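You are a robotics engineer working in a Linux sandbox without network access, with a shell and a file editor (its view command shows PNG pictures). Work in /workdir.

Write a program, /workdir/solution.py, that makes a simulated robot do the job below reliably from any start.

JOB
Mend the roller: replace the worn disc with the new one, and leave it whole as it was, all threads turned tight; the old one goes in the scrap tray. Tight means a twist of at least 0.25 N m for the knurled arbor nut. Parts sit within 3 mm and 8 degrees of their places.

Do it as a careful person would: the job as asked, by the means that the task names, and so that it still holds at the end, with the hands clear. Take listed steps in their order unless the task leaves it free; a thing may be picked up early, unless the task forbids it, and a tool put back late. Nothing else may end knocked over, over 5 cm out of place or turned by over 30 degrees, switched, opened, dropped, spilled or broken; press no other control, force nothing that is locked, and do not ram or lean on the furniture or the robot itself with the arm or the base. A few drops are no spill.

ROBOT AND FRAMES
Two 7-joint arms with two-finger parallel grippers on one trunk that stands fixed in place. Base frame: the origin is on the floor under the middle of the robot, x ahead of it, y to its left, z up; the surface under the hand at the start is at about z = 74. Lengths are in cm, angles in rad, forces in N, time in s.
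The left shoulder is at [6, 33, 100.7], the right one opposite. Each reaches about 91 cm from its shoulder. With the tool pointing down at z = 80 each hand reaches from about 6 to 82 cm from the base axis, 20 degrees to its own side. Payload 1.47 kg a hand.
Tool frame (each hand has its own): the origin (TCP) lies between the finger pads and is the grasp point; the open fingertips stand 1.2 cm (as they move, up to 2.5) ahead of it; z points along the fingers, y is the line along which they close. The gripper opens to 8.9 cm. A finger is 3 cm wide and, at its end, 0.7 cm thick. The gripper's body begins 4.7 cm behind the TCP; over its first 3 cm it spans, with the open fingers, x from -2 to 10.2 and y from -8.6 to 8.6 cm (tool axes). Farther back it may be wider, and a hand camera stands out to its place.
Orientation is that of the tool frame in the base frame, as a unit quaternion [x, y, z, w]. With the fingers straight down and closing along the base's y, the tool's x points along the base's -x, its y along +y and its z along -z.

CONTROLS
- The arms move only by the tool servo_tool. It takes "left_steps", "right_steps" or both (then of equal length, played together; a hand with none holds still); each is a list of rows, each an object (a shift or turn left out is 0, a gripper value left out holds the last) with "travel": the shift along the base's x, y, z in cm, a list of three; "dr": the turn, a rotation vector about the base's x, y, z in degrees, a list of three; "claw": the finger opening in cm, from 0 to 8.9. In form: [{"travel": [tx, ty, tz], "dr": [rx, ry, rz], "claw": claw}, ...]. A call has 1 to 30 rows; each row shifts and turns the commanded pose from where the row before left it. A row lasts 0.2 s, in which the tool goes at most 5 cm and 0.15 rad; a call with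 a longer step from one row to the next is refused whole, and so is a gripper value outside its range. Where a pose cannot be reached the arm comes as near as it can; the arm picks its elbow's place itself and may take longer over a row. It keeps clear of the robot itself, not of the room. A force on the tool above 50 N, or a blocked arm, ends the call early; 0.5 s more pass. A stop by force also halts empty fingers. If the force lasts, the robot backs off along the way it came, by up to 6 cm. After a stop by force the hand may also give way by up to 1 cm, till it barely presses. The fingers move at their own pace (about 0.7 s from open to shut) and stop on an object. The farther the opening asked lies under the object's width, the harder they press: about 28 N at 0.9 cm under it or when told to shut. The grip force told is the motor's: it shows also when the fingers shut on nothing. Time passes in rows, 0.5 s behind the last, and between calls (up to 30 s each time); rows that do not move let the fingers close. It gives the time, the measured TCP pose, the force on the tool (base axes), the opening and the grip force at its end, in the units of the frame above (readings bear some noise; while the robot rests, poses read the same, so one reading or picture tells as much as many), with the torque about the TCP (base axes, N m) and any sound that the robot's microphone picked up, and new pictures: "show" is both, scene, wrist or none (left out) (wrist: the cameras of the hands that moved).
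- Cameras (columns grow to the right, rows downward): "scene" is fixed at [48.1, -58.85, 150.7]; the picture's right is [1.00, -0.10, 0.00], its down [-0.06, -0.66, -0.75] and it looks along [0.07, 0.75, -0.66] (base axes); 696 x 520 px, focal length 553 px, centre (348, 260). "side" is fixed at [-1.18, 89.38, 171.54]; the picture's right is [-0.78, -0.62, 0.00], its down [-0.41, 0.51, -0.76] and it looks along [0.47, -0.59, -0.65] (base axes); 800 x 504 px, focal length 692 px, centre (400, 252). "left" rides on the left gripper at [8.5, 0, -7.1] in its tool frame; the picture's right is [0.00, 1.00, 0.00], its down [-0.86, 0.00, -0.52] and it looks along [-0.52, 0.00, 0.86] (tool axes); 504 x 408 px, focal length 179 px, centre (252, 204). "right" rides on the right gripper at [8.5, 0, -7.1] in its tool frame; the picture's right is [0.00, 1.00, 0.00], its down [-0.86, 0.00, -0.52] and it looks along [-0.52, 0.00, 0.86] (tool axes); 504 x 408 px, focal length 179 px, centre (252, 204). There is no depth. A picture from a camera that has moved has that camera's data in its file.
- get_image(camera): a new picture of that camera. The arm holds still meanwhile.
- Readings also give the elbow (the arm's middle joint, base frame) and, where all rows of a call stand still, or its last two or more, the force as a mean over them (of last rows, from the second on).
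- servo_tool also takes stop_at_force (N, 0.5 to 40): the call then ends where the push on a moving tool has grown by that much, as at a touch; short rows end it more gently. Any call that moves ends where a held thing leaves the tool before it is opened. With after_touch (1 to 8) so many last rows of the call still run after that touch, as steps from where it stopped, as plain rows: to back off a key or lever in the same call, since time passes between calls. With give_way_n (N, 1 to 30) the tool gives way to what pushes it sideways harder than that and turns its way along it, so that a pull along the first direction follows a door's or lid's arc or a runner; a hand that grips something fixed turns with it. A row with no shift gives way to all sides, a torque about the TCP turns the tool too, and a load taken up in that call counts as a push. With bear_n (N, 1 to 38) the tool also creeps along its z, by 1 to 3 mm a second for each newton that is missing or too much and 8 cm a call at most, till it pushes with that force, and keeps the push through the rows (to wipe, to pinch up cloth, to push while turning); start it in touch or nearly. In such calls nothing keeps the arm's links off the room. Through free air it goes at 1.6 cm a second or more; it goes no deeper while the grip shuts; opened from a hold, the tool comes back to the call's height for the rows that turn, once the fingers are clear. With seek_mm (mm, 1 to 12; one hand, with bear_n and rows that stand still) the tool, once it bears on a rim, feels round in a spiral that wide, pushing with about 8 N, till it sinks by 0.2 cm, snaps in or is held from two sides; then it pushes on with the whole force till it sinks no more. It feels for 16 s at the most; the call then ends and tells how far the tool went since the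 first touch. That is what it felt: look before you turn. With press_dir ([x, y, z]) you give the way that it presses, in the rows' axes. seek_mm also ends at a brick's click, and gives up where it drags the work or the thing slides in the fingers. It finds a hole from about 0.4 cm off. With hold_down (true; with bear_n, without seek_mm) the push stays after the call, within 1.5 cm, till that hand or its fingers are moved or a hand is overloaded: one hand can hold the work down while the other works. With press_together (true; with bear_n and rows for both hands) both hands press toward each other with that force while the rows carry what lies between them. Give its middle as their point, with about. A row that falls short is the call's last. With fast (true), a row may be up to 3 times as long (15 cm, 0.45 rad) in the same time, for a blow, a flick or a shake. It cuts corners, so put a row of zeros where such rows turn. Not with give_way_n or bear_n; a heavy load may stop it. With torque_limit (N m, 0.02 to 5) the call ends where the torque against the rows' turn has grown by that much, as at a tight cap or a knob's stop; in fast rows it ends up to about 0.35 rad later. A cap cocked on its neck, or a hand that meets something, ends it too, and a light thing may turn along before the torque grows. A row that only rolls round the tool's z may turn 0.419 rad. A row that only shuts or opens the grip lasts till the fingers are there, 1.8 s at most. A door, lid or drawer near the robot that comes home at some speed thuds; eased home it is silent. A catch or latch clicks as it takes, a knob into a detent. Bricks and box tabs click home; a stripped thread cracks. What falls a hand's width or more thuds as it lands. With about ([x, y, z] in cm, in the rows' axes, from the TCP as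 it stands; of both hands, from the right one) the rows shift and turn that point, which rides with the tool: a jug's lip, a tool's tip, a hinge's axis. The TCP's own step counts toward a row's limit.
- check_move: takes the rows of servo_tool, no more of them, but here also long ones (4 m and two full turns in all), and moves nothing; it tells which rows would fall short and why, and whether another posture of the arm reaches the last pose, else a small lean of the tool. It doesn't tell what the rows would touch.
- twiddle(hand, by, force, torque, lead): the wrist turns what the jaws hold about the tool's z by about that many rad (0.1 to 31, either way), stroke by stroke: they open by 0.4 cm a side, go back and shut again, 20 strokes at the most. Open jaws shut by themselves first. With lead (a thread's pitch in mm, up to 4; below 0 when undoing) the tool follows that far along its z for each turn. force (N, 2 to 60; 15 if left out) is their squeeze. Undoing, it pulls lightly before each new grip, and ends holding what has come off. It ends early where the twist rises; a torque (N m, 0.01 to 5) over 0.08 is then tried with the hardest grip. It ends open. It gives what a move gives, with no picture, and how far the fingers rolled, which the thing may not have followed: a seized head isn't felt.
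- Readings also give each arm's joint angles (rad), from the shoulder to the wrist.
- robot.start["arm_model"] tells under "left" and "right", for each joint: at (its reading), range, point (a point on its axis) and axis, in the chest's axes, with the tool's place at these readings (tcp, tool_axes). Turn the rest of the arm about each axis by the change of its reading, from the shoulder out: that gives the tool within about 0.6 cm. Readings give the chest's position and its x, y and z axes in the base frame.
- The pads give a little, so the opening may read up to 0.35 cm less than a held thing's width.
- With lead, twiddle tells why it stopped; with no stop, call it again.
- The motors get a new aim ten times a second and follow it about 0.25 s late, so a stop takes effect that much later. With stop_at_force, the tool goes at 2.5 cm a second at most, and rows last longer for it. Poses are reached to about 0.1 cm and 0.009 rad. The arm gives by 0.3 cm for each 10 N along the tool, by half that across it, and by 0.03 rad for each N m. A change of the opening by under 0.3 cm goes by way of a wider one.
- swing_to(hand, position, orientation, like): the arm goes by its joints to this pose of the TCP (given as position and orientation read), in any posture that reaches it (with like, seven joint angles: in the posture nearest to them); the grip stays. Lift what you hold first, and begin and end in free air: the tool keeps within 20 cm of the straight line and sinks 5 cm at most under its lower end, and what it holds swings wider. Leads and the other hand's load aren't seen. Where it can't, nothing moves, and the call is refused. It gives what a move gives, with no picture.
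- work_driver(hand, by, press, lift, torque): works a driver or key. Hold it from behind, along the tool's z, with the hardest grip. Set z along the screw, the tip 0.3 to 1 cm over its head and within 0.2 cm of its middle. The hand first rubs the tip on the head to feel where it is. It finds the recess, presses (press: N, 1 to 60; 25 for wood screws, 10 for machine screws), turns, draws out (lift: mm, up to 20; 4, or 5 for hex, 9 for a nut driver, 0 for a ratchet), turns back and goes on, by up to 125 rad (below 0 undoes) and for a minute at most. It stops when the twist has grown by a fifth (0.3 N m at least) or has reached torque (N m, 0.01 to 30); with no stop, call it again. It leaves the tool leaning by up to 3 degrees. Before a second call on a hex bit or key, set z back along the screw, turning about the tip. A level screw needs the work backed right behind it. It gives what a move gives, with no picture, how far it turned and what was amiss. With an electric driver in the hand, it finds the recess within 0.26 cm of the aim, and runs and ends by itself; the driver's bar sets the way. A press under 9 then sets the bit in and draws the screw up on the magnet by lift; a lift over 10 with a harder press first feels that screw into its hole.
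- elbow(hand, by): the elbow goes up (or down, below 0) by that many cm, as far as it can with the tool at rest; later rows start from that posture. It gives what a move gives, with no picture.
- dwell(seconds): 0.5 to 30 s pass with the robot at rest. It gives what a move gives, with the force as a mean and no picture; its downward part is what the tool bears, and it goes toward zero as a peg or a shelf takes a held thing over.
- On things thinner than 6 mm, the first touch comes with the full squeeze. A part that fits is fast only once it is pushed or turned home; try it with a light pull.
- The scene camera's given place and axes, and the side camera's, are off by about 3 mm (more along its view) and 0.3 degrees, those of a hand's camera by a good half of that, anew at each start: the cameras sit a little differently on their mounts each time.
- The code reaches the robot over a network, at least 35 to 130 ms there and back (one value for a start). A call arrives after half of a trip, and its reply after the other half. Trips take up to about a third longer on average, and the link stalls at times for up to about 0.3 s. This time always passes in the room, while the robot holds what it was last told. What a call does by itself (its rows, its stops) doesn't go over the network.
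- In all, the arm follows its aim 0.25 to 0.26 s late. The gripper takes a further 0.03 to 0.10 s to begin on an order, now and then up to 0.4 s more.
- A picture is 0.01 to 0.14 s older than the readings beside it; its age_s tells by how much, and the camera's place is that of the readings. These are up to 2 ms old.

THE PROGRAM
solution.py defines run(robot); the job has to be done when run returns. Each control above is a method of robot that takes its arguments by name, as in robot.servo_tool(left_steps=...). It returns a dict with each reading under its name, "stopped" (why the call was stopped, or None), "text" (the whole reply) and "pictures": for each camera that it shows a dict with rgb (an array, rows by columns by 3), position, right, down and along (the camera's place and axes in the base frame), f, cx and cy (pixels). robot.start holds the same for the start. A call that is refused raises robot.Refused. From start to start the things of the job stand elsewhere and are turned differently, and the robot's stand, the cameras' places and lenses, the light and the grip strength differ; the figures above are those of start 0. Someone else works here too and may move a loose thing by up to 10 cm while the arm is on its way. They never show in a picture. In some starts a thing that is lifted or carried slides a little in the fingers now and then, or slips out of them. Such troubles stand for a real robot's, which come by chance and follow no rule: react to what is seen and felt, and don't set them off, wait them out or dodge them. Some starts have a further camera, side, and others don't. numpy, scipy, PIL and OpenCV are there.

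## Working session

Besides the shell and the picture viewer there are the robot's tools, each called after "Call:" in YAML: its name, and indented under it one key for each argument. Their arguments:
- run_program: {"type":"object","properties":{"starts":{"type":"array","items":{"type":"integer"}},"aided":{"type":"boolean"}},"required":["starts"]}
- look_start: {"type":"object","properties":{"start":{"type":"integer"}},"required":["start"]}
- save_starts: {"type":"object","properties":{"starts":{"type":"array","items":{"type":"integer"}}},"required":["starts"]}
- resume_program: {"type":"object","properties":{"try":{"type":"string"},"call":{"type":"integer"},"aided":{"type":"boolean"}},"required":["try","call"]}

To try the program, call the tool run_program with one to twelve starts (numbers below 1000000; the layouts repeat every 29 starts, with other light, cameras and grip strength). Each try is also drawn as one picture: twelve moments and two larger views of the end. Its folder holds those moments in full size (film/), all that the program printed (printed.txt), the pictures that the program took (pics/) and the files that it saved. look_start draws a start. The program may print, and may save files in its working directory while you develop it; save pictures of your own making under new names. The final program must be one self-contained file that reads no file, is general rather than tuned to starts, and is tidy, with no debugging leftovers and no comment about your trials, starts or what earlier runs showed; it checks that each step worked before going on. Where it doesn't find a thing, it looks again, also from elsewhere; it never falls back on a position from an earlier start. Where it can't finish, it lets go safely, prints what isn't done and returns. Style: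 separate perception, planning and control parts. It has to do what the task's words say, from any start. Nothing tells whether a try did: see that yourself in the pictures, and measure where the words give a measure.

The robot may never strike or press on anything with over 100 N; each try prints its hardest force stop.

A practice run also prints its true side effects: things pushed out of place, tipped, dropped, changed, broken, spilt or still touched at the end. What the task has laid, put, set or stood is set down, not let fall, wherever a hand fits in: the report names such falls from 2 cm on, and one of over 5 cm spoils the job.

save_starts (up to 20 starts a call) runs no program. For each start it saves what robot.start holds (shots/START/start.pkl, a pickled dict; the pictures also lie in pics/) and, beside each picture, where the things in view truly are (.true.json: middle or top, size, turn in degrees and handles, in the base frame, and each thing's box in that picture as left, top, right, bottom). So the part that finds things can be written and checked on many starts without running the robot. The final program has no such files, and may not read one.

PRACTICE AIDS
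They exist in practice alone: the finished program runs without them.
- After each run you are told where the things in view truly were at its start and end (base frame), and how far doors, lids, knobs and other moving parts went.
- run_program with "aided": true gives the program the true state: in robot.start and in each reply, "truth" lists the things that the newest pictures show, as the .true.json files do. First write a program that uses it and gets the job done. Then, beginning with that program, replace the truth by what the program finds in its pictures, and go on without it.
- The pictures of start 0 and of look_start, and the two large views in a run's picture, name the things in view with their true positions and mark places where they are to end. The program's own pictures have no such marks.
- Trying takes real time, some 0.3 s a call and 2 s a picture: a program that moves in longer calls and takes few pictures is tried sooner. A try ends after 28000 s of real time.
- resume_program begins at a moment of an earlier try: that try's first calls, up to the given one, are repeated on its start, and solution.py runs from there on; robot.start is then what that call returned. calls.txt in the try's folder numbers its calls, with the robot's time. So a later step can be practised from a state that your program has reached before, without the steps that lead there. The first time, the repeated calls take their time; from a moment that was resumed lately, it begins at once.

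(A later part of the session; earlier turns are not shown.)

View /workdir/runs/023_start0/film.png

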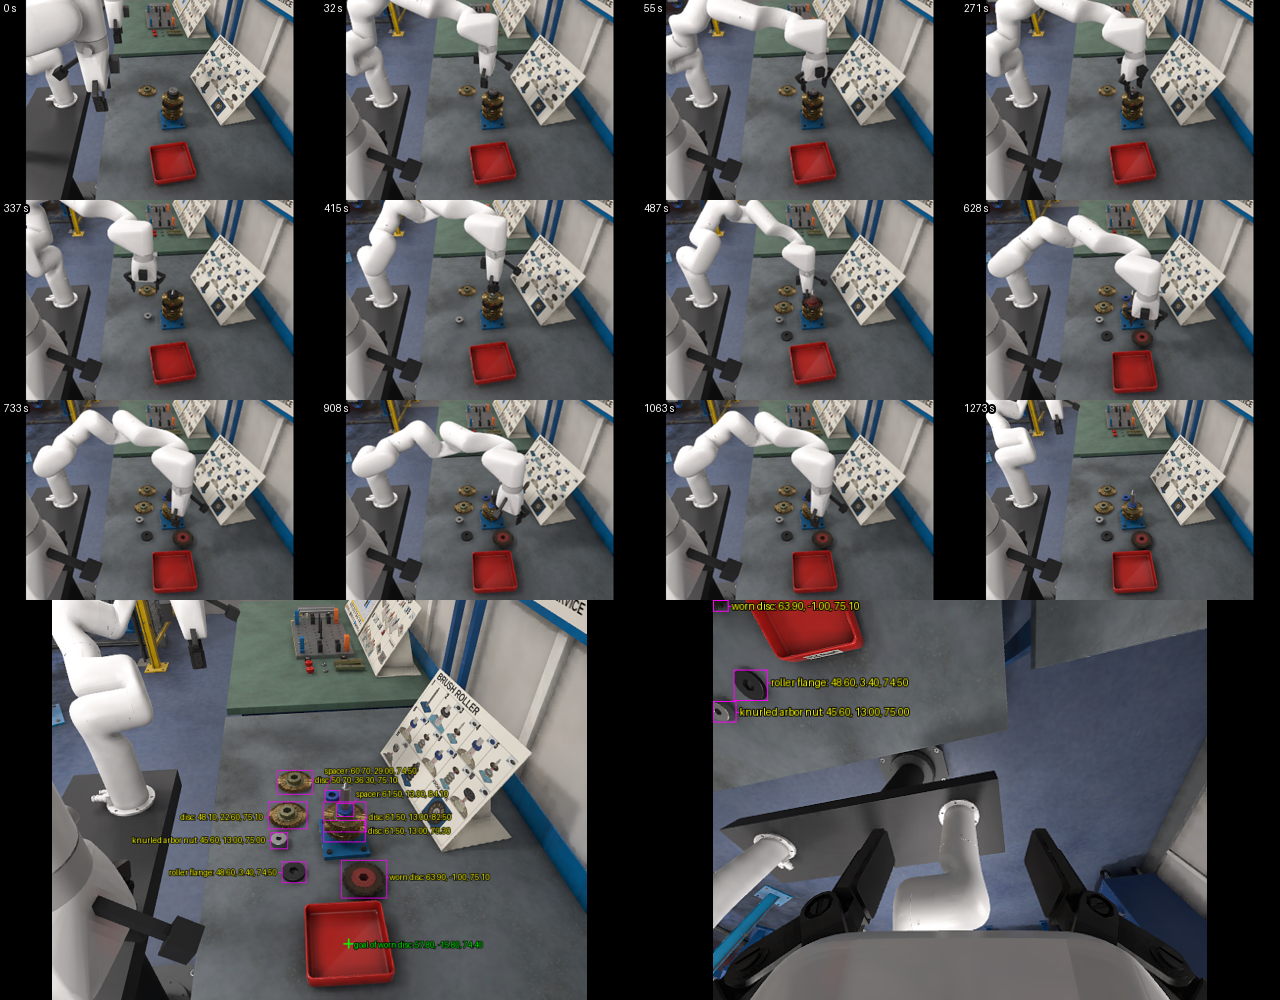

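```bash
cd /workdir && sed -n '264,276p;304,323p;350,361p' runs/023_start0/log.txt | cut -c1-260; echo ------; sed -n '332,394p' runs/023_start7/log.txt | cut -c1-300
```

```text
     found askew [64.23, -0.07, 75.06] 180  TRUE [64.3, -0.1, 75.1] tilt 180
>> regrasp worn disc
#181 check every row is in reach
#182 t573 l 2r [0.0, 0.0, 0.78] g- -> p[65.94, 1.73, 88.25] h-132.9 lean[0.2, -0.1] F[0.0, 0.6, -0.1] gap8.90 q7 -1.5  
#183 t576 l 12r [-8.55, -1.71, -3.58] claw 3.2 g- -> p[57.38, 0.04, 84.7] h-89.7 lean[40.3, 0.0] F[-0.6, 0.0, -0.2] gap3.16 q7 0.4  
#184 t578 l 4r [0.01, -0.02, -1.74] g5.0 -> p[57.43, -0.03, 82.96] h-90.1 lean[40.7, 0.1] F[0.4, 0.1, -0.3] gap3.16 q7 0.4  
#185 t581 l 13r [-0.03, 0.04, -4.89] g6.0 -> p[57.44, 0.02, 78.07] h-90.0 lean[40.5, -0.1] F[-0.1, -0.3, 0.3] gap3.16 q7 0.5  
#186 t583 l 7r [-0.05, -0.0, -1.0] g6.0 -> p[57.42, -0.07, 77.29] h-90.1 lean[40.3, -0.1] F[-0.4, 1.6, 4.0] gap3.16 q7 0.5  
#187 t584 l 16r [2.27, 0.09, -0.22] g6.0 -> p[57.47, -0.08, 77.26] h-90.1 lean[40.3, -0.2] F[0.7, 0.7, 2.2] gap3.16 q7 0.5 STOP stopped in row 3 (left hand): the force on the tool changed by as much as w 
#188 t586 l 15r [2.22, 0.1, 0.1] g6.0 -> p[57.5, -0.08, 77.27] h-90.0 lean[40.3, -0.1] F[-0.1, 1.0, 3.1] gap3.16 q7 0.5 STOP stopped in row 4 (left hand): the force on the tool changed by as much as w 
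PRINT Trying again: the left hand met something on its way.
>> scrap worn disc
>> search worn disc
     found askew [64.26, -0.07, 75.06] 180  TRUE [64.3, -0.1, 75.1] tilt 180
>> regrasp worn disc
#210 check every row is in reach
#211 t654 l 2r [0.0, 0.0, 5.41] g- -> p[66.14, 1.99, 92.97] h-132.5 lean[-0.1, -0.2] F[0.0, -0.6, -0.1] gap8.85 q7 -1.5  
#212 t657 l 12r [-8.72, -1.95, -8.34] claw 3.2 g- -> p[57.33, 0.03, 84.69] h-89.9 lean[40.6, -0.1] F[0.1, -0.9, 0.1] gap3.25 q7 0.4  
#213 t658 l 4r [0.09, 0.01, -1.73] g5.0 -> p[57.37, 0.01, 82.91] h-89.9 lean[40.6, -0.1] F[0.4, -0.3, -0.2] gap3.25 q7 0.4  
#214 t661 l 13r [0.04, 0.02, -4.84] g6.0 -> p[57.4, 0.06, 78.09] h-89.9 lean[40.6, 0.3] F[0.3, 0.4, -0.6] gap3.25 q7 0.5  
#215 t664 l 7r [0.02, -0.02, -1.02] g6.0 -> p[57.46, 0.11, 77.34] h-90.4 lean[40.4, -0.3] F[0.2, -0.5, 1.3] gap3.18 q7 0.5 STOP stopped in row 7 (left hand): the force on the tool changed by as much as w 
#216 t665 l 1r [-0.04, -0.07, 0.1] g6.0 -> p[57.4, -0.01, 77.4] h-90.0 lean[40.5, -0.1] F[0.9, 0.1, -0.2] gap3.23 q7 0.5  
#217 t668 l 16r [2.32, 0.05, 0.04] g6.0 -> p[59.58, -0.03, 77.39] h-89.9 lean[40.4, 0.0] F[0.1, 0.2, -0.4] gap3.23 q7 0.4  
#218 t671 l 8r [0.54, 0.07, 1.05] g6.0 -> p[60.2, 0.07, 78.46] h-89.9 lean[40.5, -0.0] F[0.1, 0.2, 0.1] gap3.23 q7 0.4  
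#219 t673 l 9r [0.52, -0.03, 1.18] g6.0 -> p[60.73, 0.05, 79.62] h-89.9 lean[40.5, 0.3] F[-0.5, -0.6, 0.2] gap3.23 q7 0.4  
#220 t676 l 13r [0.89, -0.01, 1.72] g6.0 -> p[61.62, 0.09, 81.29] h-89.9 lean[40.4, 0.0] F[-0.7, 0.5, -0.4] gap3.23 q7 0.3  
#221 t680 l 13r [1.0, -0.05, 1.65] g6.0 -> p[62.66, 0.07, 83.02] h-90.4 lean[40.5, -0.3] F[0.2, 0.4, -0.1] gap3.23 q7 0.3  
#222 t681 l 1r [0.0, 0.0, 0.0] claw 0.0 g- -> p[62.62, 0.07, 83.02] h-90.3 lean[40.8, -0.4] F[0.1, -0.5, 0.7] gap0.92 q7 0.3  
#223 t682 l 6r [-1.78, 0.02, 1.76] g10.0 -> p[61.72, 0.04, 84.01] h-90.4 lean[40.6, -0.4] F[0.4, -0.1, 0.1] gap0.01 q7 0.3 STOP stopped in row 5 (left hand): the held thing left the tool; the commanded p 
#224 t684 l 1r [0.0, 0.0, 0.0] claw 3.2 g- -> p[61.72, 0.04, 84.02] h-90.4 lean[40.6, -0.4] F[0.6, 0.4, -0.6] gap3.18 q7 0.3  
PRINT Trying again: the worn disc slipped out of the fingers.
>> scrap worn disc
>> search worn disc
     found askew [64.53, -0.29, 75.06] 180  TRUE [64.6, -0.3, 75.1] tilt 180
>> regrasp worn disc
#245 check every row is in reach
#246 t751 l 2r [0.0, 0.0, 0.81] g- -> p[66.22, 1.55, 88.26] h-132.9 lean[-0.2, 0.3] F[-0.2, 0.1, 0.0] gap8.88 q7 -1.5  
#247 t754 l 12r [-8.53, -1.71, -3.59] claw 3.2 g- -> p[57.68, -0.12, 84.64] h-90.3 lean[40.3, -0.0] F[-0.3, -0.2, -0.1] gap3.17 q7 0.3  
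#248 t755 l 4r [0.01, -0.04, -1.68] g5.0 -> p[57.67, -0.2, 83.0] h-89.7 lean[40.6, 0.0] F[0.6, 0.7, -0.3] gap3.17 q7 0.4  
#249 t759 l 13r [0.02, 0.03, -4.93] g6.0 -> p[57.65, -0.19, 78.02] h-90.2 lean[40.6, -0.3] F[0.4, 0.2, 0.6] gap3.17 q7 0.5  
#250 t761 l 7r [0.04, 0.03, -0.95] g6.0 -> p[57.71, -0.19, 77.3] h-90.2 lean[40.7, 0.0] F[-0.9, 0.8, 4.3] gap3.12 q7 0.5  
#251 t762 l 16r [2.28, 0.03, -0.23] g6.0 -> p[57.79, -0.25, 77.28] h-90.1 lean[40.6, 0.2] F[0.5, -0.3, 2.3] gap3.12 q7 0.5 STOP stopped in row 2 (left hand): the force on the tool changed by as much as w 
#252 t763 l 15r [2.2, 0.09, 0.1] g6.0 -> p[57.83, -0.22, 77.25] h-90.0 lean[40.5, 0.2] F[-0.3, 0.0, 3.6] gap3.12 q7 0.5 STOP stopped in row 4 (left hand): the force on the tool changed by as much as w 
PRINT Trying again: the left hand met something on its way.
>> scrap worn disc
------
     found askew [46.85, 0.77, 75.5] 5  TRUE [46.9, 0.8, 75.8] tilt 9
>> regrasp worn disc
#226 check every row is in reach
#227 t652 l 2r [0.0, 0.0, 0.45] g- -> p[48.7, 2.27, 87.96] h-141.4 lean[0.0, 0.0] F[0.3, 0.0, 0.2] gap8.86 q7 -1.5  
#228 t658 l 25r [-4.57, -0.41, -5.0] claw 6.0 g- -> p[44.19, 1.79, 83.06] h-22.0 lean[40.6, -16.4] F[0.5, 0.5, 0.5] gap5.99 q7 -0.5  
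#229 t662 l 20r [-0.06, 0.07, -2.92] g6.0 -> p[44.17, 1.78, 80.01] h-21.8 lean[40.9, -16.2] F[-0.9, -0.8, -0.5] gap5.99 q7 -0.5  
#230 t666 l 16r [1.74, -0.63, -1.48] g6.0 -> p[45.93, 1.16, 78.55] h-21.7 lean[40.9, -16.2] F[-0.7, 0.7, 1.3] gap5.99 q7 -0.5  
#231 t667 l 1r [0.0, 0.0, 0.0] claw 2.6 g- -> p[45.92, 1.16, 78.55] h-21.8 lean[40.9, -16.2] F[-1.3, -0.4, 1.5] gap3.95 q7 -0.5  
#232 t669 l 6r [-1.78, 0.71, 1.6] g10.0 -> p[44.16, 1.87, 80.21] h-21.7 lean[40.9, -16.2] F[-0.1, -0.8, -1.1] gap3.95 q7 -0.5  
     grip [([-1.67, 0.0, 2.72], [45.0, 0.0])]
>> put_down left [37.5, -6.0, 73.96]
#233 check every row is in reach
#234 t670 l 2r [0.0, 0.0, 2.75] g- -> p[44.14, 1.82, 82.94] h-21.8 lean[40.9, -16.3] F[0.2, 0.3, -0.9] gap3.95 q7 -0.5  
#235 t672 l 5r [-6.58, -6.7, 0.02] g- -> p[37.56, -4.79, 82.84] h-48.9 lean[27.1, -30.8] F[0.5, -0.2, 0.1] gap5.63 q7 -0.6  
#236 t673 l 1r [0.0, 0.0, 0.0] claw 5.4 g- -> p[37.52, -4.82, 82.82] h-49.1 lean[27.0, -30.7] F[0.5, -0.5, -0.4] gap5.44 q7 -0.6  
   ## DROP worn disc far 20.8 z 83 moving
PRINT Trying again: the worn disc was dropped on purpose.
>> scrap worn disc
>> search worn disc
#237 t676 l 6r [0.0, 0.0, 16.14] g- -> p[37.68, -4.83, 99.19] h-49.0 lean[26.9, -30.8] F[-0.5, 0.3, -0.2] gap5.44 q7 -2.1  
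>> feel_top 86.76 0.55
#238 t679 l 10r [18.78, 12.88, -0.23] claw 2.8 g- -> p[54.38, 6.73, 98.89] h-28.6 lean[4.2, -2.2] F[-0.2, -0.3, 0.8] gap2.83 q7 -2.9  left hand out of reach, approached as far as the arm can: row 9 (row 9: joint 6 at its end (1 is at the shoulder); short by 1.8 cm and 0.07 rad)
PRINT Trying again: the left hand did not get to where it was sent.
>> scrap worn disc
>> search worn disc
>> feel_top 86.76 0.55
#239 t680 l 2r [2.08, 1.32, 0.07] claw 2.8 g- -> p[54.43, 6.82, 98.76] h-28.6 lean[4.0, -2.2] F[-0.1, 0.2, -0.5] gap2.83 q7 -2.9  left hand out of reach, approached as far as the arm can: row 1 (row 1: joint 6 at its end (1 is at the shoulder); short by 1.1 cm and 0.035 rad)
PRINT Trying again: the left hand did not get to where it was sent.
>> scrap worn disc
>> search worn disc
>> feel_top 86.76 0.55
#240 t681 l 2r [2.03, 1.23, 0.2] claw 2.8 g- -> p[54.45, 6.93, 98.76] h-28.7 lean[3.9, -2.2] F[0.4, -0.2, -0.5] gap2.83 q7 -3.0  left hand out of reach, approached as far as the arm can: row 1 (row 1: joint 6 at its end (1 is at the shoulder); short by 1.1 cm and 0.035 rad)
PRINT Trying again: the left hand did not get to where it was sent.
>> scrap worn disc
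>> search worn disc
>> feel_top 86.76 0.55
#241 t682 l 2r [2.01, 1.12, 0.2] claw 2.8 g- -> p[54.49, 7.14, 98.76] h-28.2 lean[3.9, -2.0] F[0.2, -0.5, 0.1] gap2.83 q7 -3.0  left hand out of reach, approached as far as the arm can: row 1 (row 1: joint 6 at its end (1 is at the shoulder); short by 1.0 cm and 0.035 rad)
PRINT Trying again: the left hand did not get to where it was sent.
>> scrap worn disc
>> search worn disc
>> feel_top 86.76 0.55
#242 t683 l 2r [1.97, 0.91, 0.2] claw 2.8 g- -> p[54.45, 7.23, 98.68] h-28.2 lean[3.9, -2.0] F[0.3, -0.5, 1.0] gap2.83 q7 -2.9  left hand out of reach, approached as far as the arm can: row 1 (row 1: joint 6 at its end (1 is at the shoulder); short by 1.1 cm and 0.035 rad)
PRINT Trying again: the left hand did not get to where it was sent.
>> scrap worn disc
>> search worn disc
>> feel_top 86.76 0.55
#243 t684 l 2r [2.01, 0.82, 0.28] claw 2.8 g- -> p[54.55, 7.31, 98.68] h-28.0 lean[3.8, -2.0] F[0.6, -0.4, -0.1] gap2.83 q7 -3.0  left hand out of reach, approached as far as the arm can: row 1 (row 1: joint 6 at its end (1 is at the shoulder); short by 1.1 cm and 0.035 rad)
PRINT Trying again: the left hand did not get to where it was sent.
>> scrap worn disc
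>> search worn disc
>> feel_top 86.76 0.55
#244 t685 l 2r [1.91, 0.74, 0.28] claw 2.8 g- -> p[54.56, 7.43, 98.64] h-28.2 lean[3.6, -2.0] F[-0.4, -0.2, 0.3] gap2.83 q7 -3.0  left hand out of reach, approached as far as the arm can: row 1 (row 1: joint 6 at its end (1 is at the shoulder); short by 0.9 cm and 0.035 rad)
PRINT Trying again: the left hand did not get to where it was sent.
>> scrap worn disc
>> search worn disc
#245 t687 l 2r [0.0, 0.0, 0.32] g- -> p[54.51, 7.45, 98.92] h-28.0 lean[3.8, -2.0] F[0.2, 0.2, -0.7] gap2.83 q7 -3.0  
>> feel_top 86.76 0.55
#246 t688 l 2r [1.95, 0.6, 0.04] claw 2.8 g- -> p[54.51, 7.45, 98.93] h-28.0 lean[3.8, -2.0] F[-0.4, 0.8, -0.3] gap2.83 q7 -3.0  left hand out of reach, approached as far as the arm can: row 1 (row 1: joint 6 at its end (1 is at the shoulder); short by 1.1 cm and 0.052 rad)
PRINT Trying again: the left hand did not get to where it was sent.
PRINT Stopped: the step 'scrap' failed again and again. Not done: the worn disc is not in the tray; the new disc is not fitted; the roller is not whole and tight.
>> leave
#247 t692 l 14r [-24.51, 30.55, 13.07] g- -> p[29.95, 38.03, 111.9] h11.9 lean[-0.1, 0.1] F[0.8, -0.6, -0.1] gap2.83 q7 -2.5  
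real s 1056
```

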